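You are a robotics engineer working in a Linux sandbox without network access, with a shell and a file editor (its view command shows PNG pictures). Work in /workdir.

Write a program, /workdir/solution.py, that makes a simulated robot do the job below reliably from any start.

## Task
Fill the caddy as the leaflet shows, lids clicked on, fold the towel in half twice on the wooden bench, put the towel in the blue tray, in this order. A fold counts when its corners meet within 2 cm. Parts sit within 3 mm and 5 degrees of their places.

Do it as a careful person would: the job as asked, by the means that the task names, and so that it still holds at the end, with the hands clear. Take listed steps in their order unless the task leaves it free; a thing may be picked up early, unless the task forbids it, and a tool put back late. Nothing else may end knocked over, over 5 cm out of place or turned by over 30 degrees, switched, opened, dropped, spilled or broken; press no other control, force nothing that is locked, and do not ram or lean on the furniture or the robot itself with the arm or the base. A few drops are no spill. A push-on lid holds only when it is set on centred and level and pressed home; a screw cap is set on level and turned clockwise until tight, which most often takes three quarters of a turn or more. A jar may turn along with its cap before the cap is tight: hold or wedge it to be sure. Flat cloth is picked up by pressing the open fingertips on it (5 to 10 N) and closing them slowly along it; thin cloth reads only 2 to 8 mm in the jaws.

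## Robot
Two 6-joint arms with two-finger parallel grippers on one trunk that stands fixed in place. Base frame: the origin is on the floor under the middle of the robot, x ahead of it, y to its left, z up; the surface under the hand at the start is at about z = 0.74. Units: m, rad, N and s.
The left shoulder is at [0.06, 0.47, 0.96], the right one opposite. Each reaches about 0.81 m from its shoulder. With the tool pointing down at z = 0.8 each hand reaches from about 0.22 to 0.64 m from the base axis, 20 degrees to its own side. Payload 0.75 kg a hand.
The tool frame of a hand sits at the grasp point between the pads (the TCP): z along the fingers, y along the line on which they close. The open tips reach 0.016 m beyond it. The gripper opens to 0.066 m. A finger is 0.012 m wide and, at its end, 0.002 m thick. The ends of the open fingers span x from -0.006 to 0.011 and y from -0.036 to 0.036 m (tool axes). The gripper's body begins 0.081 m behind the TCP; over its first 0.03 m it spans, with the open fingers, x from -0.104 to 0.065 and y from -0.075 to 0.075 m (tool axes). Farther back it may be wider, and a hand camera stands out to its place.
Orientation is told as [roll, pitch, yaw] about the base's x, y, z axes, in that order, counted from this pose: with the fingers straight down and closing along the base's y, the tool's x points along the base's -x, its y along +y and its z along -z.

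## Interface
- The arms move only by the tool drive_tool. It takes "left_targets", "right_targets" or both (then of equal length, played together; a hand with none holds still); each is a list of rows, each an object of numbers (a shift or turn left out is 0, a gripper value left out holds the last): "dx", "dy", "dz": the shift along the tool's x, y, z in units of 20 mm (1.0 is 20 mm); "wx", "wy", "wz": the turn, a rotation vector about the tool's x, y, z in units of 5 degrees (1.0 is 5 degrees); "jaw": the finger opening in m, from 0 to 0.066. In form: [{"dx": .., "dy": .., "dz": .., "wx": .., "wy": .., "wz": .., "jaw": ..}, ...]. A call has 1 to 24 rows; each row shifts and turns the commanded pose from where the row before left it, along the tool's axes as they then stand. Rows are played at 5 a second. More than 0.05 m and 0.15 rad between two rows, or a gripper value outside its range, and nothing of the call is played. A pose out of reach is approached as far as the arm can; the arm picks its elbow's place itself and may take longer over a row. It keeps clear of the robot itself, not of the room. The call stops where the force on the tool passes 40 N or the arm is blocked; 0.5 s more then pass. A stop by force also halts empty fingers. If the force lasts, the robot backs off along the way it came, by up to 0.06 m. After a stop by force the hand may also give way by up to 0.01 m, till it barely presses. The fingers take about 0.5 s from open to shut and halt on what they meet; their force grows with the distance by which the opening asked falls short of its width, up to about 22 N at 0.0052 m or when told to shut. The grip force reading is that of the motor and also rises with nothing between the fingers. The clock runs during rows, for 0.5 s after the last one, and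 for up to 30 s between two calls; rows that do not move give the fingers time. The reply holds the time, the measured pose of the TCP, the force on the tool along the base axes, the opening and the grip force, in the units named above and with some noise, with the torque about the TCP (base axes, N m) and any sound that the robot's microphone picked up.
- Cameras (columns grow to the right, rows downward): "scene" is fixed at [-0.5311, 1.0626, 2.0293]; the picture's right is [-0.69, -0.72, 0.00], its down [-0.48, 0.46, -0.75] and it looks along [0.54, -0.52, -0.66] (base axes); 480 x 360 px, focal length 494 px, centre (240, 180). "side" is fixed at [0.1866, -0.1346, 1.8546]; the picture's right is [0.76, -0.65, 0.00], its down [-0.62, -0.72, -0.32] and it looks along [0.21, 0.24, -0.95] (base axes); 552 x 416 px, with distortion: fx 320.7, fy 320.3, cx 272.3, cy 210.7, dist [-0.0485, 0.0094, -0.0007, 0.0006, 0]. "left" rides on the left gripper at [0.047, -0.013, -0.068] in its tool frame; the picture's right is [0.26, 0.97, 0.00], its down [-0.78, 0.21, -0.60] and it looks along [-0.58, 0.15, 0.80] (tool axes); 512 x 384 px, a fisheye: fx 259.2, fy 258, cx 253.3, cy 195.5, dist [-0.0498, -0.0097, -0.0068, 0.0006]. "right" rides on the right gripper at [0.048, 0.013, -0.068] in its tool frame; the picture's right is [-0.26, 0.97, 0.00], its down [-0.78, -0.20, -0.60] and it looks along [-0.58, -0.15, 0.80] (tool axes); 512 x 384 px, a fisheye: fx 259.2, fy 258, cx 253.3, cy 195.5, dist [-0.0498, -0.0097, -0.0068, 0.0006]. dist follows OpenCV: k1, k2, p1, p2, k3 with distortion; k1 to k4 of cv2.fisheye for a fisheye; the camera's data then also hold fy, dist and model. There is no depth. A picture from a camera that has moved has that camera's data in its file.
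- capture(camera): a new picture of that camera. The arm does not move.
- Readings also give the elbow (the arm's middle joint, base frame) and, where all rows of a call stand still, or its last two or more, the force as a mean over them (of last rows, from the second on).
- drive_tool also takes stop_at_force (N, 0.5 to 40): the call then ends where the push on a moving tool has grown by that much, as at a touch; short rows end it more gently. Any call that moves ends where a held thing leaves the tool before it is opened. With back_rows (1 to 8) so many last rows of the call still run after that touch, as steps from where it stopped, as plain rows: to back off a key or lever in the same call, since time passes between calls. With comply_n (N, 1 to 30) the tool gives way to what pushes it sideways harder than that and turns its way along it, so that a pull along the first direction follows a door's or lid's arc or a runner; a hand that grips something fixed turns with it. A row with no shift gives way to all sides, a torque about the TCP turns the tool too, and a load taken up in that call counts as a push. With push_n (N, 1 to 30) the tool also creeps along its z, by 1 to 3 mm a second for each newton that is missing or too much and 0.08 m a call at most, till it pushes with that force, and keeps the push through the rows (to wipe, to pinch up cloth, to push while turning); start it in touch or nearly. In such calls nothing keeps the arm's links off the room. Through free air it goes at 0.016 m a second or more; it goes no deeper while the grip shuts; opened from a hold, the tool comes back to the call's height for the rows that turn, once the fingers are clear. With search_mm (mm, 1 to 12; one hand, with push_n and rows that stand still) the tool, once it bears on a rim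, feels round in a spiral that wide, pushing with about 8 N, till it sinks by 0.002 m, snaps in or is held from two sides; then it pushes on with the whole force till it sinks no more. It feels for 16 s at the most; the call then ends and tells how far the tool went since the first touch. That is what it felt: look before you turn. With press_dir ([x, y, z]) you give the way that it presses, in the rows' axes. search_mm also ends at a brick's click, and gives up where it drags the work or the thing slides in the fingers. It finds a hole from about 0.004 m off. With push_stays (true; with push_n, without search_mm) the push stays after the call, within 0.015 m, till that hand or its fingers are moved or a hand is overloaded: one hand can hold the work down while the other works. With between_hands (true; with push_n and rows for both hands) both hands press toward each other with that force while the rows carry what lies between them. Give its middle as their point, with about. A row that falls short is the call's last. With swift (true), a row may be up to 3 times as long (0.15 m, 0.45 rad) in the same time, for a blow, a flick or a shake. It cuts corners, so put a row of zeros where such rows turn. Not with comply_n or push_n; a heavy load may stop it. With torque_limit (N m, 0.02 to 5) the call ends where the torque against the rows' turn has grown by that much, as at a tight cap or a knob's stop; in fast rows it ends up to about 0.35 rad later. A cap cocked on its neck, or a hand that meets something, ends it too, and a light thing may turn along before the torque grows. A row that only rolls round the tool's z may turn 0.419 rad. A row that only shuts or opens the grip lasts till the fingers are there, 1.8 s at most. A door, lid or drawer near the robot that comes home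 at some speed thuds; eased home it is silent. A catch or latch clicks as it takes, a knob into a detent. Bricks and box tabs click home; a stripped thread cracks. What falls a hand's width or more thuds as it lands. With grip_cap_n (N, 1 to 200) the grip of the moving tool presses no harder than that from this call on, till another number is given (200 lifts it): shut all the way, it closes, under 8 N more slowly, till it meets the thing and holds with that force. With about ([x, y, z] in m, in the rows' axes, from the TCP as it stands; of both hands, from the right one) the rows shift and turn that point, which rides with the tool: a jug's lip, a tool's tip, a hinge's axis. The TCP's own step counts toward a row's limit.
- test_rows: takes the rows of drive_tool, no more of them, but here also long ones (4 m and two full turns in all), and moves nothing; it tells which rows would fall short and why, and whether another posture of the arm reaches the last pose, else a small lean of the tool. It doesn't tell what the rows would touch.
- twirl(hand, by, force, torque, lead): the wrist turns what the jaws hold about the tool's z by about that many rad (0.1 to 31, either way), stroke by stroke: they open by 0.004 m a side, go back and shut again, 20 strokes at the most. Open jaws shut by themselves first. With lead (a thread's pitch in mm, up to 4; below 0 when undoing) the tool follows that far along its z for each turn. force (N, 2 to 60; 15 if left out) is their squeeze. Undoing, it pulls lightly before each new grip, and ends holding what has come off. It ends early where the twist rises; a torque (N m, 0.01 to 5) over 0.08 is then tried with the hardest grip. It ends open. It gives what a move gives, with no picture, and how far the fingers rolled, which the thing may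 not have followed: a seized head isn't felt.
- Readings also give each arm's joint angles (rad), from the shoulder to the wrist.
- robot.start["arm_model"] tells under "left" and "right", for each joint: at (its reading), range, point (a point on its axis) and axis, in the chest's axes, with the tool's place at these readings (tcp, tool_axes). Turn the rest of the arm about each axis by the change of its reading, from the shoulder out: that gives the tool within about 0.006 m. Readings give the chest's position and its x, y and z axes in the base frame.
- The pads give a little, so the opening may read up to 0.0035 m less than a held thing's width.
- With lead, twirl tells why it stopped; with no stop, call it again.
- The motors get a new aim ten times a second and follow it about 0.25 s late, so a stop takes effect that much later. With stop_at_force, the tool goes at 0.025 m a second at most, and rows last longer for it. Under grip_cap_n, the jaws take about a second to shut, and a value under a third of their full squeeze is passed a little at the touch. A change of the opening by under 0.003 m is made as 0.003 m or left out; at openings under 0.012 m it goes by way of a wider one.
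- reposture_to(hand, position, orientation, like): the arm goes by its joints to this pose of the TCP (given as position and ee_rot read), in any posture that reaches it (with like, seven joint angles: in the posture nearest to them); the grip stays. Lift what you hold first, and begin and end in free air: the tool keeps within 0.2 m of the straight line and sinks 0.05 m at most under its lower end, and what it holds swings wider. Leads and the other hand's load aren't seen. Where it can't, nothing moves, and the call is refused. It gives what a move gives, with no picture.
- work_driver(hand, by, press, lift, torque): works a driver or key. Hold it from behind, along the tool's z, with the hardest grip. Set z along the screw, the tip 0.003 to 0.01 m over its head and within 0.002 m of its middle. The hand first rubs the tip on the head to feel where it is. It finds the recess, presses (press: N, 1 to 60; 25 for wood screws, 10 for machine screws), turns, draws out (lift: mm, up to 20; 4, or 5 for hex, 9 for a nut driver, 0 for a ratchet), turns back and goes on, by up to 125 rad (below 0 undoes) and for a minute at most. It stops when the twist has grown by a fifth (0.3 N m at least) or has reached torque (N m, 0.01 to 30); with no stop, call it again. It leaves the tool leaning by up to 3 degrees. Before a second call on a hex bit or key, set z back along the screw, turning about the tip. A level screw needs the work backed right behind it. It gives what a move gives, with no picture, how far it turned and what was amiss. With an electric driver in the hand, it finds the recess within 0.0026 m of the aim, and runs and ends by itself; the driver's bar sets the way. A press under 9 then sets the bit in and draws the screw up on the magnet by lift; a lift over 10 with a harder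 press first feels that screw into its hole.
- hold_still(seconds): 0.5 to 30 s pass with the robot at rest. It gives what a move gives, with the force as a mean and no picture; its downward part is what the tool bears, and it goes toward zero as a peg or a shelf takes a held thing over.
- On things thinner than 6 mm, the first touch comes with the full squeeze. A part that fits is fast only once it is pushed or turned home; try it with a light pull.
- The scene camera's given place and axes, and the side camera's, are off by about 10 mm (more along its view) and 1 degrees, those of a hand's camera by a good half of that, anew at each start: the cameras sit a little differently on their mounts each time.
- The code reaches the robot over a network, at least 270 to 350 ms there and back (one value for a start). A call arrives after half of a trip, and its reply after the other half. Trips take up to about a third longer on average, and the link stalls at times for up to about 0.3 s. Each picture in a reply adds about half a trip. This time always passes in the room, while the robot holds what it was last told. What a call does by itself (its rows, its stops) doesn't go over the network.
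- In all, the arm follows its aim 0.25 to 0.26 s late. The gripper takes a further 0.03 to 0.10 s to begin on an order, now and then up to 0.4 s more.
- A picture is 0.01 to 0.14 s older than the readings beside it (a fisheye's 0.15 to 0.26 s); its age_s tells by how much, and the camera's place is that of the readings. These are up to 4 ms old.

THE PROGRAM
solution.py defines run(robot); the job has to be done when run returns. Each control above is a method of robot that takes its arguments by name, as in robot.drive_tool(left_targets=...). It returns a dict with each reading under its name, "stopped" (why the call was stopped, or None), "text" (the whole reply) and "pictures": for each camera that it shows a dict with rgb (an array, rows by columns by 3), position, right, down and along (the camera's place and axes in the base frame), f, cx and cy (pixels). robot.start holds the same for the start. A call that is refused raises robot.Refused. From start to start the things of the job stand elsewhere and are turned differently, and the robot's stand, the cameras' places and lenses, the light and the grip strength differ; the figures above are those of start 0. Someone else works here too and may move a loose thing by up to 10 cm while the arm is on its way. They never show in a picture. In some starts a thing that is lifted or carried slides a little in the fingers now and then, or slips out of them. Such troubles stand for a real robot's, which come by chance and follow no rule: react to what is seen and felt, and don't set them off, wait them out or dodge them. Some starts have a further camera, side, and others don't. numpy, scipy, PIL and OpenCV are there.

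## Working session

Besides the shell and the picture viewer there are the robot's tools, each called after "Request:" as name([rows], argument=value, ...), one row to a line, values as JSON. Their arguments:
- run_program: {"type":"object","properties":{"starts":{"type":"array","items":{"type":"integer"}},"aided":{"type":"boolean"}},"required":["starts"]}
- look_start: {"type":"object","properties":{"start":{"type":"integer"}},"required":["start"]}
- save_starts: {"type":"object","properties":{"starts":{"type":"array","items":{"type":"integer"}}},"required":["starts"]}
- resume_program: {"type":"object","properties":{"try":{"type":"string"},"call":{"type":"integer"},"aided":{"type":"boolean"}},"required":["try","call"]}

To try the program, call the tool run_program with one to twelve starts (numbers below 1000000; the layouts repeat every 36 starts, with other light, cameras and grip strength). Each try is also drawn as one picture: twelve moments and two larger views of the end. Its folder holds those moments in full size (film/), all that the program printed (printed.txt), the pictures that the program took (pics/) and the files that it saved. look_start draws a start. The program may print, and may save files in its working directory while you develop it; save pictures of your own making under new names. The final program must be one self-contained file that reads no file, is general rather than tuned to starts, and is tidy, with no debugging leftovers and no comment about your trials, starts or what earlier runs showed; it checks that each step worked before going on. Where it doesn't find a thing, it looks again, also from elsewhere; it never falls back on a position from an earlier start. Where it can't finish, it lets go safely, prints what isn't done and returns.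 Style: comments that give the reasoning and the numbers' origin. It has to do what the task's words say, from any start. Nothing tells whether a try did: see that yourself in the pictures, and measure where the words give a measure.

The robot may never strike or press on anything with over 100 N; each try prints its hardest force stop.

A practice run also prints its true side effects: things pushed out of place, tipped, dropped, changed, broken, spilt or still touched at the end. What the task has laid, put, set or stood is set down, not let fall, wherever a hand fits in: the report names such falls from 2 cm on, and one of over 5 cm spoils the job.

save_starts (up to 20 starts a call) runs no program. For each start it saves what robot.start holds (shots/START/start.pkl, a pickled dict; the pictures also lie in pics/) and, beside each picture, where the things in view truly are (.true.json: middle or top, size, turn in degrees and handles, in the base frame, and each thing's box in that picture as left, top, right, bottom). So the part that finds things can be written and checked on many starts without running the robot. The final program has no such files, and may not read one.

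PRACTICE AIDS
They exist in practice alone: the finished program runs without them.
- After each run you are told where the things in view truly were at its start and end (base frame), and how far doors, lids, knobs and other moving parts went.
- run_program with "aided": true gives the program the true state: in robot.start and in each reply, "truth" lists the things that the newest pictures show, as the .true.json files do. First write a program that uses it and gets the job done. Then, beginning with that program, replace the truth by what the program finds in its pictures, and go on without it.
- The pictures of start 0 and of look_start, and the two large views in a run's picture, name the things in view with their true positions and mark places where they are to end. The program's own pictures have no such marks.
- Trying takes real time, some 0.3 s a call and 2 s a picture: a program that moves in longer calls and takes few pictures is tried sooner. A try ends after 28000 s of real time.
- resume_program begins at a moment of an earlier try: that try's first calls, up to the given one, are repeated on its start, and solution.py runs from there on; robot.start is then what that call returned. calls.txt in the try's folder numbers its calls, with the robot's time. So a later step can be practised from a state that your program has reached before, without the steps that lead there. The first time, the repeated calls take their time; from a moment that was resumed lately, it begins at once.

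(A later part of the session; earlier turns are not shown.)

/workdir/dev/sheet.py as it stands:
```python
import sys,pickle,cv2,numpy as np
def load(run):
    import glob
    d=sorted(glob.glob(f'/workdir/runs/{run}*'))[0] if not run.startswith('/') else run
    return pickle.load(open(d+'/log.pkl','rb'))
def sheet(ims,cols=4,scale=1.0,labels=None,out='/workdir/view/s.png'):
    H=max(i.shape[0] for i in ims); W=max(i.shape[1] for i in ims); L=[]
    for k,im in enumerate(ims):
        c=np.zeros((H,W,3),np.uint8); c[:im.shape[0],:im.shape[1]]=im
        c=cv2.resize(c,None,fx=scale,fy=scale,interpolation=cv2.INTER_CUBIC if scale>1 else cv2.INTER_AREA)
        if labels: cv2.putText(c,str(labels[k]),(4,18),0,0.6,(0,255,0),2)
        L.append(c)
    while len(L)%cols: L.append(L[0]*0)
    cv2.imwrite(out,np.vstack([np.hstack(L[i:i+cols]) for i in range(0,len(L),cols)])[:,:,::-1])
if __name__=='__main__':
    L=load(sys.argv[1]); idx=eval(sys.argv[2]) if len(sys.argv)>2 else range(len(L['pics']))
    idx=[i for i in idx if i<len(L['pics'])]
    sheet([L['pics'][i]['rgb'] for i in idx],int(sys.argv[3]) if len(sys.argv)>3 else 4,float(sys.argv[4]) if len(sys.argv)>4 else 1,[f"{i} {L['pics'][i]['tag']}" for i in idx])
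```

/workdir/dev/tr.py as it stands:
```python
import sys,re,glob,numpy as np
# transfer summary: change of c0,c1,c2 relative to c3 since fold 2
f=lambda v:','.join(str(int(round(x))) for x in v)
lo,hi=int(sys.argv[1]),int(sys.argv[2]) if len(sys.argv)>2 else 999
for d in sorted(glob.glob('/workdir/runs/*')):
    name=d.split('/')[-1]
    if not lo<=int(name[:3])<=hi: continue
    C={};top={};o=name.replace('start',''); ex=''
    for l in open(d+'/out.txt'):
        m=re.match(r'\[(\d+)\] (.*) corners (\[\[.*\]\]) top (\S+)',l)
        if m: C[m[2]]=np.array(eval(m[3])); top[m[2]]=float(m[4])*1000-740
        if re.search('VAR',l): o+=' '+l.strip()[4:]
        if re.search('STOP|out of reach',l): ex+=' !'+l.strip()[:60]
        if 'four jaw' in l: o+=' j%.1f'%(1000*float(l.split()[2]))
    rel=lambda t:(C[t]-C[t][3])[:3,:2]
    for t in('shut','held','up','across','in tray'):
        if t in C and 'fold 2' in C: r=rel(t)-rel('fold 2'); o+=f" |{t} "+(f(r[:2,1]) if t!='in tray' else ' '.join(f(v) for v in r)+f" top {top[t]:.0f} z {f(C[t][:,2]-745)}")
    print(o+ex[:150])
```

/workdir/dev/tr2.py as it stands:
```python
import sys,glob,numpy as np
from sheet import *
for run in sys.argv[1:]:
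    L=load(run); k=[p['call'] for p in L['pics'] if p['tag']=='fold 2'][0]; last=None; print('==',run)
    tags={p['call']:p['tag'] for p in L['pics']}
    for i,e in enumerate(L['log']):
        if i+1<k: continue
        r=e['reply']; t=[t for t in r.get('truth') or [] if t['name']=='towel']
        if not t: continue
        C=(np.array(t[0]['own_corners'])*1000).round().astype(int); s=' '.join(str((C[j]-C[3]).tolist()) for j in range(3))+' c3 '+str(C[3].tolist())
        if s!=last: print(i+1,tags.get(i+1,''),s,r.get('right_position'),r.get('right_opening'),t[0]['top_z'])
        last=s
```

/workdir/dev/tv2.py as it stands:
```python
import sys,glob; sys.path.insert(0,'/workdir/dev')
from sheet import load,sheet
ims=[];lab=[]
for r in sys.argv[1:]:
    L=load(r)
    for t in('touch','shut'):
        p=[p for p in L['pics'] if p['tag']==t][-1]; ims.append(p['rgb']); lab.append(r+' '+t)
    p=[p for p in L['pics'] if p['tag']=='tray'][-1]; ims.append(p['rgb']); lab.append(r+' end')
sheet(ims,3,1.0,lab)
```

Request:
run_program(starts=[199,200,201,202,203,204,205,206,207,208,209,210], aided=true)

```text
start 199: the program ran to its end; ended at 151 s after 82 calls; force stops 2, the hardest at 40 N; side effects: none; picture: runs/073_start199/film.png
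truly, at the start (base frame, m): topping caddy middle [0.329, 0.375, 0.755], turned -96.0 degrees; syrup bottle middle [0.61, 0.355, 0.799], turned 179.0 degrees; oil bottle middle [0.757, 0.495, 0.799], turned -17.0 degrees; sugar shaker middle [0.678, 0.307, 0.772], turned 10.0 degrees; cocoa shaker middle [0.486, 0.393, 0.772], turned 5.0 degrees; bottle lid middle [0.662, 0.441, 0.757], turned 15.0 degrees; bottle lid middle [0.595, 0.447, 0.757], turned 157.0 degrees; shaker lid middle [0.3, 0.545, 0.747], turned 77.0 degrees; shaker lid middle [0.515, 0.494, 0.747], turned -96.0 degrees; towel middle [0.492, 0.062, 0.741], its own corners [[0.35, -0.186, 0.741], [0.666, -0.159, 0.741], [0.629, 0.301, 0.741], [0.313, 0.274, 0.743]], 100% lying open; wooden bench top [0.56, 0.05, 0.74], turned -90.0 degrees; blue tray top [0.415, -0.315, 0.745], turned -90.0 degrees; blue tray middle [0.415, -0.315, 0.755], turned -90.0 degrees; topping set leaflet middle [0.773, 0.016, 0.873], turned -84.0 degrees
truly, at the end (base frame, m): topping caddy middle [0.329, 0.375, 0.755], turned -96.0 degrees; syrup bottle middle [0.61, 0.355, 0.799], turned 179.0 degrees; oil bottle middle [0.757, 0.495, 0.799], turned -17.0 degrees; sugar shaker middle [0.678, 0.307, 0.772], turned 10.0 degrees; cocoa shaker middle [0.486, 0.393, 0.772], turned 5.0 degrees; bottle lid middle [0.662, 0.441, 0.757], turned 15.0 degrees; bottle lid middle [0.595, 0.447, 0.757], turned 157.0 degrees; shaker lid middle [0.3, 0.545, 0.747], turned 77.0 degrees; shaker lid middle [0.515, 0.494, 0.747], turned -96.0 degrees; towel middle [0.405, -0.318, 0.752], its own corners [[0.475, -0.213, 0.765], [0.472, -0.213, 0.762], [0.471, -0.212, 0.763], [0.469, -0.212, 0.75]], 25% lying open; wooden bench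 top [0.56, 0.05, 0.74], turned -90.0 degrees; blue tray top [0.415, -0.315, 0.745], turned -90.0 degrees; blue tray middle [0.415, -0.315, 0.755], turned -90.0 degrees

start 200: the program ran to its end; ended at 150 s after 80 calls; force stops 0; side effects: none; picture: runs/073_start200/film.png
truly, at the start (base frame, m): topping caddy middle [0.31, 0.367, 0.755], turned -93.0 degrees; syrup bottle middle [0.711, 0.476, 0.799], turned -128.0 degrees; oil bottle middle [0.535, 0.418, 0.799], turned -57.0 degrees; sugar shaker middle [0.457, 0.418, 0.772], turned 120.0 degrees; cocoa shaker middle [0.474, 0.574, 0.772], turned -156.0 degrees; bottle lid middle [0.327, 0.472, 0.757], turned -164.0 degrees; bottle lid middle [0.683, 0.373, 0.757], turned -113.0 degrees; shaker lid middle [0.566, 0.345, 0.747], turned -146.0 degrees; shaker lid middle [0.639, 0.529, 0.747], turned 55.0 degrees; towel middle [0.442, 0.048, 0.741], its own corners [[0.27, -0.181, 0.741], [0.587, -0.193, 0.741], [0.607, 0.268, 0.741], [0.291, 0.281, 0.743]], 100% lying open; wooden bench top [0.56, 0.05, 0.74], turned -90.0 degrees; blue tray top [0.415, -0.315, 0.745], turned -90.0 degrees; blue tray middle [0.415, -0.315, 0.755], turned -90.0 degrees
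truly, at the end (base frame, m): topping caddy middle [0.31, 0.367, 0.755], turned -93.0 degrees; syrup bottle middle [0.711, 0.476, 0.799], turned -128.0 degrees; oil bottle middle [0.535, 0.418, 0.799], turned -57.0 degrees; sugar shaker middle [0.457, 0.418, 0.772], turned 120.0 degrees; cocoa shaker middle [0.474, 0.574, 0.772], turned -156.0 degrees; bottle lid middle [0.327, 0.472, 0.757], turned -164.0 degrees; bottle lid middle [0.683, 0.373, 0.757], turned -113.0 degrees; shaker lid middle [0.566, 0.345, 0.747], turned -146.0 degrees; shaker lid middle [0.639, 0.529, 0.747], turned 55.0 degrees; towel middle [0.405, -0.335, 0.754], its own corners [[0.5, -0.259, 0.755], [0.49, -0.241, 0.752], [0.486, -0.232, 0.748], [0.485, -0.232, 0.746]], 24% lying open; wooden bench top [0.56, 0.05, 0.74], turned -90.0 degrees; blue tray top [0.415, -0.315, 0.745], turned -90.0 degrees; blue tray middle [0.415, -0.315, 0.755], turned -90.0 degrees

start 201: the program ran to its end; ended at 158 s after 80 calls; force stops 0; side effects: none; picture: runs/073_start201/film.png
truly, at the start (base frame, m): topping caddy middle [0.328, 0.406, 0.755], turned -91.0 degrees; syrup bottle middle [0.544, 0.368, 0.799], turned -47.0 degrees; oil bottle middle [0.64, 0.46, 0.799], turned 159.0 degrees; sugar shaker middle [0.55, 0.467, 0.772], turned 106.0 degrees; cocoa shaker middle [0.403, 0.569, 0.772], turned 111.0 degrees; bottle lid middle [0.44, 0.465, 0.757], turned -128.0 degrees; bottle lid middle [0.281, 0.536, 0.757], turned -169.0 degrees; shaker lid middle [0.443, 0.333, 0.747], turned 66.0 degrees; shaker lid middle [0.735, 0.344, 0.747], turned 88.0 degrees; towel middle [0.452, 0.054, 0.741], its own corners [[0.286, -0.179, 0.741], [0.604, -0.183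, 0.741], [0.611, 0.279, 0.741], [0.294, 0.282, 0.743]], 100% lying open; wooden bench top [0.56, 0.05, 0.74], turned -90.0 degrees; blue tray top [0.415, -0.315, 0.745], turned -90.0 degrees; blue tray middle [0.415, -0.315, 0.755], turned -90.0 degrees
truly, at the end (base frame, m): topping caddy middle [0.328, 0.406, 0.755], turned -91.0 degrees; syrup bottle middle [0.544, 0.368, 0.799], turned -47.0 degrees; oil bottle middle [0.64, 0.46, 0.799], turned 159.0 degrees; sugar shaker middle [0.55, 0.467, 0.772], turned 106.0 degrees; cocoa shaker middle [0.403, 0.569, 0.772], turned 111.0 degrees; bottle lid middle [0.44, 0.465, 0.757], turned -128.0 degrees; bottle lid middle [0.281, 0.536, 0.757], turned -169.0 degrees; shaker lid middle [0.443, 0.333, 0.747], turned 66.0 degrees; shaker lid middle [0.735, 0.344, 0.747], turned 88.0 degrees; towel middle [0.412, -0.323, 0.753], its own corners [[0.506, -0.243, 0.751], [0.495, -0.229, 0.752], [0.492, -0.214, 0.749], [0.491, -0.219, 0.746]], 25% lying open; wooden bench top [0.56, 0.05, 0.74], turned -90.0 degrees; blue tray top [0.415, -0.315, 0.745], turned -90.0 degrees; blue tray middle [0.415, -0.315, 0.755], turned -90.0 degrees

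start 202: the program ran to its end; ended at 154 s after 80 calls; force stops 0; side effects: none; picture: runs/073_start202/film.png
truly, at the start (base frame, m): topping caddy middle [0.393, 0.335, 0.755], turned -90.0 degrees; syrup bottle middle [0.577, 0.314, 0.799], turned 71.0 degrees; oil bottle middle [0.533, 0.416, 0.799], turned -102.0 degrees; sugar shaker middle [0.674, 0.29, 0.772], turned -31.0 degrees; cocoa shaker middle [0.591, 0.566, 0.772], turned 3.0 degrees; bottle lid middle [0.664, 0.439, 0.757], turned 148.0 degrees; bottle lid middle [0.5, 0.282, 0.757], turned -155.0 degrees; shaker lid middle [0.436, 0.478, 0.747], turned -43.0 degrees; shaker lid middle [0.329, 0.489, 0.747], turned 171.0 degrees; towel middle [0.547, 0.004, 0.741], its own corners [[0.371, -0.221, 0.741], [0.688, -0.238, 0.741], [0.717, 0.22, 0.741], [0.401, 0.24, 0.743]], 100% lying open; wooden bench top [0.61, 0.0, 0.74], turned -90.0 degrees; blue tray top [0.465, -0.365, 0.745], turned -90.0 degrees; blue tray middle [0.465, -0.365, 0.755], turned -90.0 degrees
truly, at the end (base frame, m): topping caddy middle [0.393, 0.335, 0.755], turned -90.0 degrees; syrup bottle middle [0.577, 0.314, 0.799], turned 71.0 degrees; oil bottle middle [0.533, 0.416, 0.799], turned -102.0 degrees; sugar shaker middle [0.674, 0.29, 0.772], turned -31.0 degrees; cocoa shaker middle [0.591, 0.566, 0.772], turned 3.0 degrees; bottle lid middle [0.664, 0.439, 0.757], turned 148.0 degrees; bottle lid middle [0.5, 0.282, 0.757], turned -155.0 degrees; shaker lid middle [0.436, 0.478, 0.747], turned -43.0 degrees; shaker lid middle [0.329, 0.489, 0.747], turned 171.0 degrees; towel middle [0.46, -0.384, 0.754], its own corners [[0.568, -0.319, 0.751], [0.557, -0.301, 0.752],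 [0.553, -0.295, 0.748], [0.542, -0.287, 0.746]], 24% lying open; wooden bench top [0.61, 0.0, 0.74], turned -90.0 degrees; blue tray top [0.465, -0.365, 0.745], turned -90.0 degrees; blue tray middle [0.465, -0.365, 0.755], turned -90.0 degrees

start 203: the program ran to its end; ended at 164 s after 80 calls; force stops 0; side effects: none; picture: runs/073_start203/film.png
truly, at the start (base frame, m): topping caddy middle [0.337, 0.391, 0.755], turned -115.0 degrees; syrup bottle middle [0.501, 0.315, 0.799], turned 178.0 degrees; oil bottle middle [0.544, 0.429, 0.799], turned 169.0 degrees; sugar shaker middle [0.476, 0.516, 0.772], turned -165.0 degrees; cocoa shaker middle [0.68, 0.481, 0.772], turned 81.0 degrees; bottle lid middle [0.615, 0.453, 0.757], turned 131.0 degrees; bottle lid middle [0.361, 0.568, 0.757], turned 73.0 degrees; shaker lid middle [0.422, 0.59, 0.747], turned -1.0 degrees; shaker lid middle [0.645, 0.374, 0.747], turned -52.0 degrees; towel middle [0.477, 0.062, 0.741], its own corners [[0.305, -0.166, 0.741], [0.622, -0.179, 0.741], [0.642, 0.281, 0.741], [0.327, 0.295, 0.743]], 100% lying open; wooden bench top [0.56, 0.05, 0.74], turned -90.0 degrees; blue tray top [0.415, -0.315, 0.745], turned -90.0 degrees; blue tray middle [0.415, -0.315, 0.755], turned -90.0 degrees; topping set leaflet middle [0.76, 0.036, 0.873], turned -79.0 degrees
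truly, at the end (base frame, m): topping caddy middle [0.337, 0.391, 0.755], turned -115.0 degrees; syrup bottle middle [0.501, 0.315, 0.799], turned 178.0 degrees; oil bottle middle [0.544, 0.429, 0.799], turned 169.0 degrees; sugar shaker middle [0.476, 0.516, 0.772], turned -165.0 degrees; cocoa shaker middle [0.68, 0.481, 0.772], turned 81.0 degrees; bottle lid middle [0.615, 0.453, 0.757], turned 131.0 degrees; bottle lid middle [0.361, 0.568, 0.757], turned 73.0 degrees; shaker lid middle [0.422, 0.59, 0.747], turned -1.0 degrees; shaker lid middle [0.645, 0.374, 0.747], turned -52.0 degrees; towel middle [0.422, -0.323, 0.753], its own corners [[0.52, -0.247, 0.754], [0.511, -0.231, 0.751], [0.507, -0.228, 0.747], [0.509, -0.233, 0.746]], 25% lying open; wooden bench top [0.56, 0.05, 0.74], turned -90.0 degrees; blue tray top [0.415, -0.315, 0.745], turned -90.0 degrees; blue tray middle [0.415, -0.315, 0.755], turned -90.0 degrees; topping set leaflet middle [0.67, 0.077, 0.873], turned -69.0 degrees

start 204: the program ran to its end; ended at 156 s after 80 calls; force stops 0; side effects: none; picture: runs/073_start204/film.png
truly, at the start (base frame, m): topping caddy middle [0.322, 0.382, 0.755], turned -76.0 degrees; syrup bottle middle [0.412, 0.57, 0.799], turned -17.0 degrees; oil bottle middle [0.551, 0.331, 0.799], turned -62.0 degrees; sugar shaker middle [0.69, 0.475, 0.772], turned -8.0 degrees; cocoa shaker middle [0.598, 0.421, 0.772], turned 142.0 degrees; bottle lid middle [0.703, 0.409, 0.757], turned 116.0 degrees; bottle lid middle [0.53, 0.427, 0.757], turned 87.0 degrees; shaker lid middle [0.622, 0.587, 0.747], turned 4.0 degrees; shaker lid middle [0.678, 0.307, 0.747], turned 139.0 degrees; towel middle [0.452, 0.054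, 0.741], its own corners [[0.286, -0.179, 0.741], [0.604, -0.183, 0.741], [0.611, 0.279, 0.741], [0.294, 0.282, 0.743]], 100% lying open; wooden bench top [0.56, 0.05, 0.74], turned -90.0 degrees; blue tray top [0.415, -0.315, 0.745], turned -90.0 degrees; blue tray middle [0.415, -0.315, 0.755], turned -90.0 degrees; topping set leaflet middle [0.786, 0.04, 0.873], turned -82.0 degrees
truly, at the end (base frame, m): topping caddy middle [0.322, 0.382, 0.755], turned -76.0 degrees; syrup bottle middle [0.412, 0.57, 0.799], turned -17.0 degrees; oil bottle middle [0.551, 0.331, 0.799], turned -62.0 degrees; sugar shaker middle [0.69, 0.475, 0.772], turned -8.0 degrees; cocoa shaker middle [0.598, 0.421, 0.772], turned 142.0 degrees; bottle lid middle [0.703, 0.409, 0.757], turned 116.0 degrees; bottle lid middle [0.53, 0.427, 0.757], turned 87.0 degrees; shaker lid middle [0.622, 0.587, 0.747], turned 4.0 degrees; shaker lid middle [0.678, 0.307, 0.747], turned 139.0 degrees; towel middle [0.396, -0.33, 0.753], its own corners [[0.497, -0.253, 0.748], [0.47, -0.223, 0.756], [0.469, -0.222, 0.747], [0.47, -0.23, 0.746]], 25% lying open; wooden bench top [0.56, 0.05, 0.74], turned -90.0 degrees; blue tray top [0.415, -0.315, 0.745], turned -90.0 degrees; blue tray middle [0.415, -0.315, 0.755], turned -90.0 degrees

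start 205: the program ran to its end; ended at 214 s after 107 calls; force stops 0; side effects: none; picture: runs/073_start205/film.png
truly, at the start (base frame, m): topping caddy middle [0.358, 0.368, 0.755], turned -86.0 degrees; syrup bottle middle [0.743, 0.449, 0.799], turned -123.0 degrees; oil bottle middle [0.589, 0.397, 0.799], turned -176.0 degrees; sugar shaker middle [0.635, 0.474, 0.772], turned 48.0 degrees; cocoa shaker middle [0.34, 0.549, 0.772], turned 158.0 degrees; bottle lid middle [0.564, 0.576, 0.757], turned -1.0 degrees; bottle lid middle [0.473, 0.363, 0.757], turned -87.0 degrees; shaker lid middle [0.493, 0.545, 0.747], turned -47.0 degrees; shaker lid middle [0.667, 0.552, 0.747], turned 90.0 degrees; towel middle [0.474, 0.071, 0.741], its own corners [[0.303, -0.157, 0.741], [0.619, -0.17, 0.741], [0.64, 0.291, 0.741], [0.325, 0.298, 0.754]], 100% lying open; wooden bench top [0.56, 0.05, 0.74], turned -90.0 degrees; blue tray top [0.415, -0.315, 0.745], turned -90.0 degrees; blue tray middle [0.415, -0.315, 0.755], turned -90.0 degrees
truly, at the end (base frame, m): topping caddy middle [0.358, 0.368, 0.755], turned -86.0 degrees; syrup bottle middle [0.743, 0.449, 0.799], turned -123.0 degrees; oil bottle middle [0.589, 0.397, 0.799], turned -176.0 degrees; sugar shaker middle [0.635, 0.474, 0.772], turned 48.0 degrees; cocoa shaker middle [0.34, 0.549, 0.772], turned 158.0 degrees; bottle lid middle [0.564, 0.576, 0.757], turned -1.0 degrees; bottle lid middle [0.473, 0.363, 0.757], turned -87.0 degrees; shaker lid middle [0.493, 0.545, 0.747], turned -47.0 degrees; shaker lid middle [0.667, 0.552, 0.747], turned 90.0 degrees; towel middle [0.414, -0.342, 0.755], its own corners [[0.521, -0.281, 0.746], [0.507, -0.259, 0.749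], [0.489, -0.23, 0.746], [0.469, -0.228, 0.746]], 25% lying open; wooden bench top [0.56, 0.05, 0.74], turned -90.0 degrees; blue tray top [0.415, -0.315, 0.745], turned -90.0 degrees; blue tray middle [0.415, -0.315, 0.755], turned -90.0 degrees

start 206: the program ran to its end; ended at 150 s after 80 calls; force stops 0; side effects: none; picture: runs/073_start206/film.png
truly, at the start (base frame, m): topping caddy middle [0.359, 0.385, 0.755], turned -91.0 degrees; syrup bottle middle [0.44, 0.527, 0.799], turned -64.0 degrees; oil bottle middle [0.483, 0.385, 0.799], turned 30.0 degrees; sugar shaker middle [0.732, 0.54, 0.772], turned -57.0 degrees; cocoa shaker middle [0.722, 0.313, 0.772], turned -133.0 degrees; bottle lid middle [0.444, 0.627, 0.757], turned 66.0 degrees; bottle lid middle [0.506, 0.321, 0.757], turned -22.0 degrees; shaker lid middle [0.359, 0.54, 0.747], turned -98.0 degrees; shaker lid middle [0.603, 0.44, 0.747], turned -49.0 degrees; towel middle [0.452, 0.054, 0.741], its own corners [[0.286, -0.179, 0.741], [0.604, -0.183, 0.741], [0.611, 0.279, 0.741], [0.294, 0.282, 0.743]], 100% lying open; wooden bench top [0.56, 0.05, 0.74], turned -90.0 degrees; blue tray top [0.415, -0.315, 0.745], turned -90.0 degrees; blue tray middle [0.415, -0.315, 0.755], turned -90.0 degrees; topping set leaflet middle [0.766, 0.013, 0.873], turned -84.0 degrees
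truly, at the end (base frame, m): topping caddy middle [0.359, 0.385, 0.755], turned -91.0 degrees; syrup bottle middle [0.44, 0.527, 0.799], turned -64.0 degrees; oil bottle middle [0.483, 0.385, 0.799], turned 30.0 degrees; sugar shaker middle [0.732, 0.54, 0.772], turned -57.0 degrees; cocoa shaker middle [0.722, 0.313, 0.772], turned -133.0 degrees; bottle lid middle [0.444, 0.627, 0.757], turned 66.0 degrees; bottle lid middle [0.506, 0.321, 0.757], turned -22.0 degrees; shaker lid middle [0.359, 0.54, 0.747], turned -98.0 degrees; shaker lid middle [0.603, 0.44, 0.747], turned -49.0 degrees; towel middle [0.411, -0.329, 0.753], its own corners [[0.522, -0.263, 0.746], [0.5, -0.233, 0.752], [0.495, -0.228, 0.748], [0.494, -0.234, 0.746]], 25% lying open; wooden bench top [0.56, 0.05, 0.74], turned -90.0 degrees; blue tray top [0.415, -0.315, 0.745], turned -90.0 degrees; blue tray middle [0.415, -0.315, 0.755], turned -90.0 degrees

start 207: the program ran to its end; ended at 158 s after 80 calls; force stops 0; side effects: none; picture: runs/073_start207/film.png
truly, at the start (base frame, m): topping caddy middle [0.274, 0.355, 0.755], turned -92.0 degrees; syrup bottle middle [0.676, 0.338, 0.799], turned -69.0 degrees; oil bottle middle [0.294, 0.467, 0.799], turned -145.0 degrees; sugar shaker middle [0.663, 0.256, 0.772], turned -96.0 degrees; cocoa shaker middle [0.612, 0.525, 0.772], turned 117.0 degrees; bottle lid middle [0.546, 0.45, 0.757], turned 2.0 degrees; bottle lid middle [0.733, 0.297, 0.757], turned -2.0 degrees; shaker lid middle [0.398, 0.367, 0.747], turned -124.0 degrees; shaker lid middle [0.56, 0.326, 0.747], turned -148.0 degrees; towel middle [0.455, 0.017, 0.741], its own corners [[0.285, -0.212, 0.741], [0.601, -0.223, 0.741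], [0.617, 0.237, 0.747], [0.302, 0.248, 0.743]], 100% lying open; wooden bench top [0.51, 0.0, 0.74], turned -90.0 degrees; blue tray top [0.365, -0.365, 0.745], turned -90.0 degrees
truly, at the end (base frame, m): topping caddy middle [0.274, 0.355, 0.755], turned -92.0 degrees; syrup bottle middle [0.676, 0.338, 0.799], turned -69.0 degrees; oil bottle middle [0.294, 0.467, 0.799], turned -145.0 degrees; sugar shaker middle [0.663, 0.256, 0.772], turned -96.0 degrees; cocoa shaker middle [0.612, 0.525, 0.772], turned 117.0 degrees; bottle lid middle [0.546, 0.45, 0.757], turned 2.0 degrees; bottle lid middle [0.733, 0.297, 0.757], turned -2.0 degrees; shaker lid middle [0.398, 0.367, 0.747], turned -124.0 degrees; shaker lid middle [0.56, 0.326, 0.747], turned -148.0 degrees; towel middle [0.399, -0.372, 0.752], its own corners [[0.503, -0.306, 0.765], [0.488, -0.268, 0.753], [0.48, -0.268, 0.748], [0.476, -0.275, 0.746]], 26% lying open; wooden bench top [0.51, 0.0, 0.74], turned -90.0 degrees; blue tray top [0.365, -0.365, 0.745], turned -90.0 degrees; blue tray middle [0.365, -0.365, 0.755], turned -90.0 degrees

start 208: the program ran to its end; ended at 157 s after 80 calls; force stops 0; side effects: none; picture: runs/073_start208/film.png
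truly, at the start (base frame, m): topping caddy middle [0.358, 0.353, 0.755], turned -87.0 degrees; syrup bottle middle [0.467, 0.575, 0.799], turned 156.0 degrees; oil bottle middle [0.572, 0.386, 0.799], turned -76.0 degrees; sugar shaker middle [0.606, 0.456, 0.772], turned -174.0 degrees; cocoa shaker middle [0.64, 0.339, 0.772], turned -35.0 degrees; bottle lid middle [0.622, 0.272, 0.757], turned -58.0 degrees; bottle lid middle [0.477, 0.36, 0.757], turned -65.0 degrees; shaker lid middle [0.778, 0.401, 0.747], turned 96.0 degrees; shaker lid middle [0.518, 0.478, 0.747], turned 2.0 degrees; towel middle [0.463, 0.008, 0.741], its own corners [[0.314, -0.236, 0.741], [0.631, -0.217, 0.741], [0.606, 0.243, 0.741], [0.289, 0.224, 0.743]], 100% lying open; wooden bench top [0.61, 0.0, 0.74], turned -90.0 degrees; blue tray top [0.465, -0.365, 0.745], turned -90.0 degrees; blue tray middle [0.465, -0.365, 0.755], turned -90.0 degrees
truly, at the end (base frame, m): topping caddy middle [0.358, 0.353, 0.755], turned -87.0 degrees; syrup bottle middle [0.467, 0.575, 0.799], turned 156.0 degrees; oil bottle middle [0.572, 0.386, 0.799], turned -76.0 degrees; sugar shaker middle [0.606, 0.456, 0.772], turned -174.0 degrees; cocoa shaker middle [0.64, 0.339, 0.772], turned -35.0 degrees; bottle lid middle [0.622, 0.272, 0.757], turned -58.0 degrees; bottle lid middle [0.477, 0.36, 0.757], turned -65.0 degrees; shaker lid middle [0.778, 0.401, 0.747], turned 96.0 degrees; shaker lid middle [0.518, 0.478, 0.747], turned 2.0 degrees; towel middle [0.455, -0.378, 0.753], its own corners [[0.565, -0.315, 0.746], [0.54, -0.275, 0.754], [0.537, -0.275, 0.748], [0.538, -0.281, 0.746]], 25% lying open; wooden bench top [0.61, 0.0, 0.74], turned -90.0 degrees; blue tray top [0.465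, -0.365, 0.745], turned -90.0 degrees; blue tray middle [0.465, -0.365, 0.755], turned -90.0 degrees

start 209: the program ran to its end; ended at 146 s after 80 calls; force stops 0; side effects: none; picture: runs/073_start209/film.png
truly, at the start (base frame, m): topping caddy middle [0.384, 0.378, 0.755], turned -91.0 degrees; syrup bottle middle [0.748, 0.291, 0.799], turned -55.0 degrees; oil bottle middle [0.543, 0.476, 0.799], turned 102.0 degrees; sugar shaker middle [0.536, 0.375, 0.772], turned 158.0 degrees; cocoa shaker middle [0.495, 0.287, 0.772], turned -67.0 degrees; bottle lid middle [0.601, 0.413, 0.757], turned 83.0 degrees; bottle lid middle [0.63, 0.324, 0.757], turned -117.0 degrees; shaker lid middle [0.429, 0.537, 0.747], turned 168.0 degrees; shaker lid middle [0.702, 0.366, 0.747], turned -146.0 degrees; towel middle [0.531, -0.008, 0.741], its own corners [[0.368, -0.243, 0.741], [0.685, -0.243, 0.741], [0.688, 0.218, 0.741], [0.371, 0.219, 0.743]], 100% lying open; wooden bench top [0.61, 0.0, 0.74], turned -90.0 degrees; blue tray top [0.465, -0.365, 0.745], turned -90.0 degrees; blue tray middle [0.465, -0.365, 0.755], turned -90.0 degrees
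truly, at the end (base frame, m): topping caddy middle [0.384, 0.378, 0.755], turned -91.0 degrees; syrup bottle middle [0.748, 0.291, 0.799], turned -55.0 degrees; oil bottle middle [0.543, 0.476, 0.799], turned 102.0 degrees; sugar shaker middle [0.536, 0.375, 0.772], turned 158.0 degrees; cocoa shaker middle [0.495, 0.287, 0.772], turned -67.0 degrees; bottle lid middle [0.601, 0.413, 0.757], turned 83.0 degrees; bottle lid middle [0.63, 0.324, 0.757], turned -117.0 degrees; shaker lid middle [0.429, 0.537, 0.747], turned 168.0 degrees; shaker lid middle [0.702, 0.366, 0.747], turned -146.0 degrees; towel middle [0.473, -0.378, 0.753], its own corners [[0.569, -0.294, 0.747], [0.552, -0.273, 0.753], [0.547, -0.271, 0.747], [0.548, -0.279, 0.746]], 25% lying open; wooden bench top [0.61, 0.0, 0.74], turned -90.0 degrees; blue tray top [0.465, -0.365, 0.745], turned -90.0 degrees; blue tray middle [0.465, -0.365, 0.755], turned -90.0 degrees

start 210: the program ran to its end; ended at 144 s after 80 calls; force stops 0; side effects: none; picture: runs/073_start210/film.png
truly, at the start (base frame, m): topping caddy middle [0.368, 0.389, 0.755], turned -124.0 degrees; syrup bottle middle [0.573, 0.321, 0.799], turned 126.0 degrees; oil bottle middle [0.389, 0.575, 0.799], turned 29.0 degrees; sugar shaker middle [0.624, 0.617, 0.772], turned 21.0 degrees; cocoa shaker middle [0.744, 0.36, 0.772], turned -74.0 degrees; bottle lid middle [0.617, 0.438, 0.757], turned -2.0 degrees; bottle lid middle [0.524, 0.43, 0.757], turned 34.0 degrees; shaker lid middle [0.682, 0.288, 0.747], turned -2.0 degrees; shaker lid middle [0.705, 0.45, 0.747], turned -22.0 degrees; towel middle [0.432, 0.06, 0.741], its own corners [[0.271, -0.176, 0.741], [0.588, -0.174, 0.741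], [0.587, 0.287, 0.741], [0.27, 0.285, 0.743]], 100% lying open; wooden bench top [0.56, 0.05, 0.74], turned -90.0 degrees; blue tray top [0.415, -0.315, 0.745], turned -90.0 degrees; blue tray middle [0.415, -0.315, 0.755], turned -90.0 degrees; topping set leaflet middle [0.776, -0.01, 0.873], turned -94.0 degrees
truly, at the end (base frame, m): topping caddy middle [0.368, 0.389, 0.755], turned -124.0 degrees; syrup bottle middle [0.573, 0.321, 0.799], turned 126.0 degrees; oil bottle middle [0.389, 0.575, 0.799], turned 29.0 degrees; sugar shaker middle [0.624, 0.617, 0.772], turned 21.0 degrees; cocoa shaker middle [0.744, 0.36, 0.772], turned -74.0 degrees; bottle lid middle [0.617, 0.438, 0.757], turned -2.0 degrees; bottle lid middle [0.524, 0.43, 0.757], turned 34.0 degrees; shaker lid middle [0.682, 0.288, 0.747], turned -2.0 degrees; shaker lid middle [0.705, 0.45, 0.747], turned -22.0 degrees; towel middle [0.399, -0.328, 0.753], its own corners [[0.481, -0.227, 0.751], [0.476, -0.225, 0.75], [0.481, -0.227, 0.748], [0.481, -0.234, 0.746]], 24% lying open; wooden bench top [0.56, 0.05, 0.74], turned -90.0 degrees; blue tray top [0.415, -0.315, 0.745], turned -90.0 degrees; blue tray middle [0.415, -0.315, 0.755], turned -90.0 degrees
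```

```bash
cd /workdir; python dev/tr.py 73; python dev/pk.py 073 | sed 's/ st .* len//' | cut -c1-200
```

```text
073_199 1 j7.6 |across -6,2 |in tray 6,-6 -1,2 -1,-5 top 44 z 20,17,18,5 ![69] STOPPED stopped in row 15 (right hand): the force on th ![70] STOPPED stopped in row 4 (right hand): the force on the
073_200 0 j3.0 |across -27,-8 |in tray 17,-29 1,-9 2,-7 top 58 z 10,7,3,1
073_201 1 j3.6 |across -36,-12 |in tray 17,-35 1,-12 -1,-3 top 49 z 6,7,4,1
073_202 0 j4.0 |across -28,-11 |in tray 16,-30 5,-13 5,-11 top 58 z 6,7,3,1
073_203 1 j8.3 |across 0,4 |in tray 12,-1 1,4 1,1 top 50 z 9,6,2,1
073_204 0 j7.4 |across -34,2 |in tray 32,-34 1,3 -1,1 top 51 z 3,11,2,1
073_205 1 j3.2 |across -30,-10 |in tray 5,-32 -3,-12 0,-6 top 58 z 1,4,1,1
073_206 0 j8.8 |across -36,0 |in tray 25,-37 0,0 0,-1 top 58 z 1,7,3,1
073_207 1 j8.4 |across -38,-1 |in tray 21,-40 4,-1 0,-1 top 52 z 20,8,3,1
073_208 0 j7.6 |across -45,-1 |in tray 28,-45 0,-1 0,-1 top 57 z 1,9,3,1
073_209 1 j8.1 |across -21,2 |in tray 19,-22 -1,1 -1,-1 top 53 z 2,8,2,1
073_210 0 j9.2 |across -5,5 |in tray 3,-5 0,5 -1,1 top 53 z 6,5,3,1
199 1 f1 13,7 3,6  |p4 65,-68 |p5 40,-30 |fold 2 0,5 4,-3 3,5 S=9 top 39 |in tray 6,-1 3,-1 2,0 S=16 top 44 ![69] STOPPED stopped in row 15 (right hand): the force on th ![70] STOPPED stopped in row 4
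200 0 f1 11,6 1,6  |p4 60,-82 |p5 36,-52 |fold 2 -2,2 4,0 -1,7 S=10 top 29 |in tray 15,-27 5,-9 1,0 S=32 top 58 j3.0
201 1 f1 14,7 2,7  |p4 56,-52 |p5 32,-24 |fold 2 -2,11 3,2 2,8 S=13 top 33 |in tray 15,-24 4,-10 1,5 S=32 top 49 j3.6
202 0 f1 12,5 7,3  |p4 72,-84 |p5 44,-52 |fold 2 10,-2 10,-1 6,3 S=13 top 30 |in tray 26,-32 15,-14 11,-8 S=42 top 58 j4.0
203 1 f1 12,8 -3,3  |p4 46,-92 |p5 28,-48 |fold 2 -1,-13 1,-2 -3,4 S=18 top 30 |in tray 11,-14 2,2 -2,5 S=24 top 50 j8.3
204 0 f1 12,6 0,7  |p4 46,-36 |p5 19,-11 |fold 2 -5,11 -1,4 0,7 S=14 top 32 |in tray 27,-23 0,7 -1,8 S=42 top 51 j7.4
205 1 f1 13,1 24,2  |p4 70,-68 |p5 46,-37 |fold 2 47,-21 41,-19 20,4 S=51 top 36 |in tray 52,-53 38,-31 20,-2 S=74 top 58 j3.2
206 0 f1 12,5 1,5  |p4 58,-66 |p5 35,-28 |fold 2 3,8 6,1 1,7 S=9 top 37 |in tray 28,-29 6,1 1,6 S=44 top 58 j8.8
207 1 f1 17,6 3,7  |p4 54,-56 |p5 28,-18 |fold 2 6,9 8,8 4,8 S=12 top 33 |in tray 27,-31 12,7 4,7 S=48 top 52 j8.4
208 0 f1 13,6 -1,7  |p4 55,-64 |p5 30,-26 |fold 2 -1,11 2,7 -1,7 S=13 top 35 |in tray 27,-34 2,6 -1,6 S=49 top 57 j7.6
209 1 f1 13,8 -1,9  |p4 58,-70 |p5 34,-36 |fold 2 2,7 5,5 0,9 S=9 top 36 |in tray 21,-15 4,6 -1,8 S=32 top 53 j8.1
210 0 f1 10,5 2,6  |p4 48,-56 |p5 22,-22 |fold 2 -3,12 -5,4 1,6 S=13 top 33 |in tray 0,7 -5,9 0,7 S=11 top 53 j9.2
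```

```bash
cd /workdir/dev; python tr2.py 073_start208 073_start204 073_start201 | cut -c1-200; python tv2.py 073_start208 073_start201 073_start210
```

```text
== 073_start208
61 fold 2 [-1, 11, 6] [2, 7, 5] [-1, 7, 1] c3 [518, 32, 741] None None 0.775
65  [-1, 11, 6] [2, 7, 6] [-1, 7, 1] c3 [518, 32, 741] [0.4435, -0.1704, 0.7722] 0.046 0.775
66  [-1, 11, 6] [2, 7, 5] [-1, 7, 1] c3 [518, 32, 741] [0.4435, -0.1678, 0.7594] 0.0458 0.775
69  [9, -2, 6] [2, 7, 6] [-1, 7, 1] c3 [518, 28, 741] [0.4487, -0.1644, 0.7605] 0.008 0.782
71  [10, -5, 5] [2, 7, 6] [0, 7, 1] c3 [520, 32, 741] [0.4442, -0.1574, 0.7743] 0.0076 0.789
72  [27, -22, 19] [2, 7, 6] [-1, 7, 1] c3 [534, -207, 741] [0.4667, -0.3843, 0.8422] 0.0076 0.854
73  [28, -34, 0] [3, 6, 8] [0, 5, 2] c3 [537, -279, 746] [0.4649, -0.4727, 0.8013] 0.0076 0.813
75  [27, -35, 0] [2, 6, 8] [-1, 6, 2] c3 [538, -281, 746] [0.4561, -0.4428, 0.7826] 0.0076 0.803
76  [27, -34, 0] [2, 6, 8] [-1, 6, 2] c3 [538, -281, 746] [0.4559, -0.4431, 0.7827] 0.0206 0.799
== 073_start204
61 fold 2 [-5, 11, 7] [-1, 4, 6] [0, 7, 1] c3 [458, 91, 741] None None 0.772
66  [-5, 11, 7] [-1, 5, 6] [0, 7, 1] c3 [458, 91, 741] [0.3928, -0.1162, 0.7584] 0.0458 0.773
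69  [5, -1, 7] [-1, 4, 6] [0, 7, 1] c3 [458, 89, 741] [0.3971, -0.108, 0.7601] 0.0078 0.78
71  [5, -2, 7] [-1, 4, 6] [0, 7, 1] c3 [458, 89, 741] [0.3932, -0.1065, 0.7719] 0.0074 0.794
72  [25, -22, 2] [-1, 5, 6] [-1, 7, 2] c3 [466, -140, 741] [0.4186, -0.3191, 0.8517] 0.0075 0.863
73  [27, -23, 1] [0, 6, 10] [-1, 7, 1] c3 [470, -229, 746] [0.4174, -0.4219, 0.8053] 0.0075 0.819
75  [27, -23, 2] [0, 7, 10] [-1, 8, 1] c3 [470, -230, 746] [0.4086, -0.3941, 0.7842] 0.0074 0.804
== 073_start201
61 fold 2 [-2, 11, 6] [3, 2, 6] [2, 8, 1] c3 [456, 89, 741] None None 0.773
69  [-1, 9, 6] [3, 2, 6] [2, 8, 1] c3 [457, 83, 741] [0.4187, -0.1165, 0.7614] 0.0088 0.781
71  [1, 4, 7] [2, 1, 6] [1, 7, 1] c3 [456, 88, 741] [0.4119, -0.1092, 0.7723] 0.0036 0.787
72  [15, -19, 3] [4, -5, 5] [2, 7, 1] c3 [486, -131, 741] [0.4453, -0.3163, 0.8506] 0.0034 0.854
73  [16, -24, 4] [4, -10, 7] [2, 3, 8] c3 [490, -215, 746] [0.4472, -0.419, 0.8049] 0.0034 0.809
74 across [16, -25, 4] [4, -10, 7] [2, 3, 8] c3 [490, -215, 746] None None 0.809
75  [16, -25, 5] [4, -10, 6] [1, 5, 4] c3 [491, -219, 746] [0.436, -0.3906, 0.7809] 0.0034 0.794
76  [15, -24, 5] [4, -10, 6] [1, 5, 4] c3 [491, -219, 746] [0.4357, -0.3907, 0.781] 0.0195 0.792
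77  [15, -24, 5] [4, -10, 6] [1, 5, 3] c3 [491, -219, 746] [0.4403, -0.3964, 0.8416] 0.0195 0.789
```

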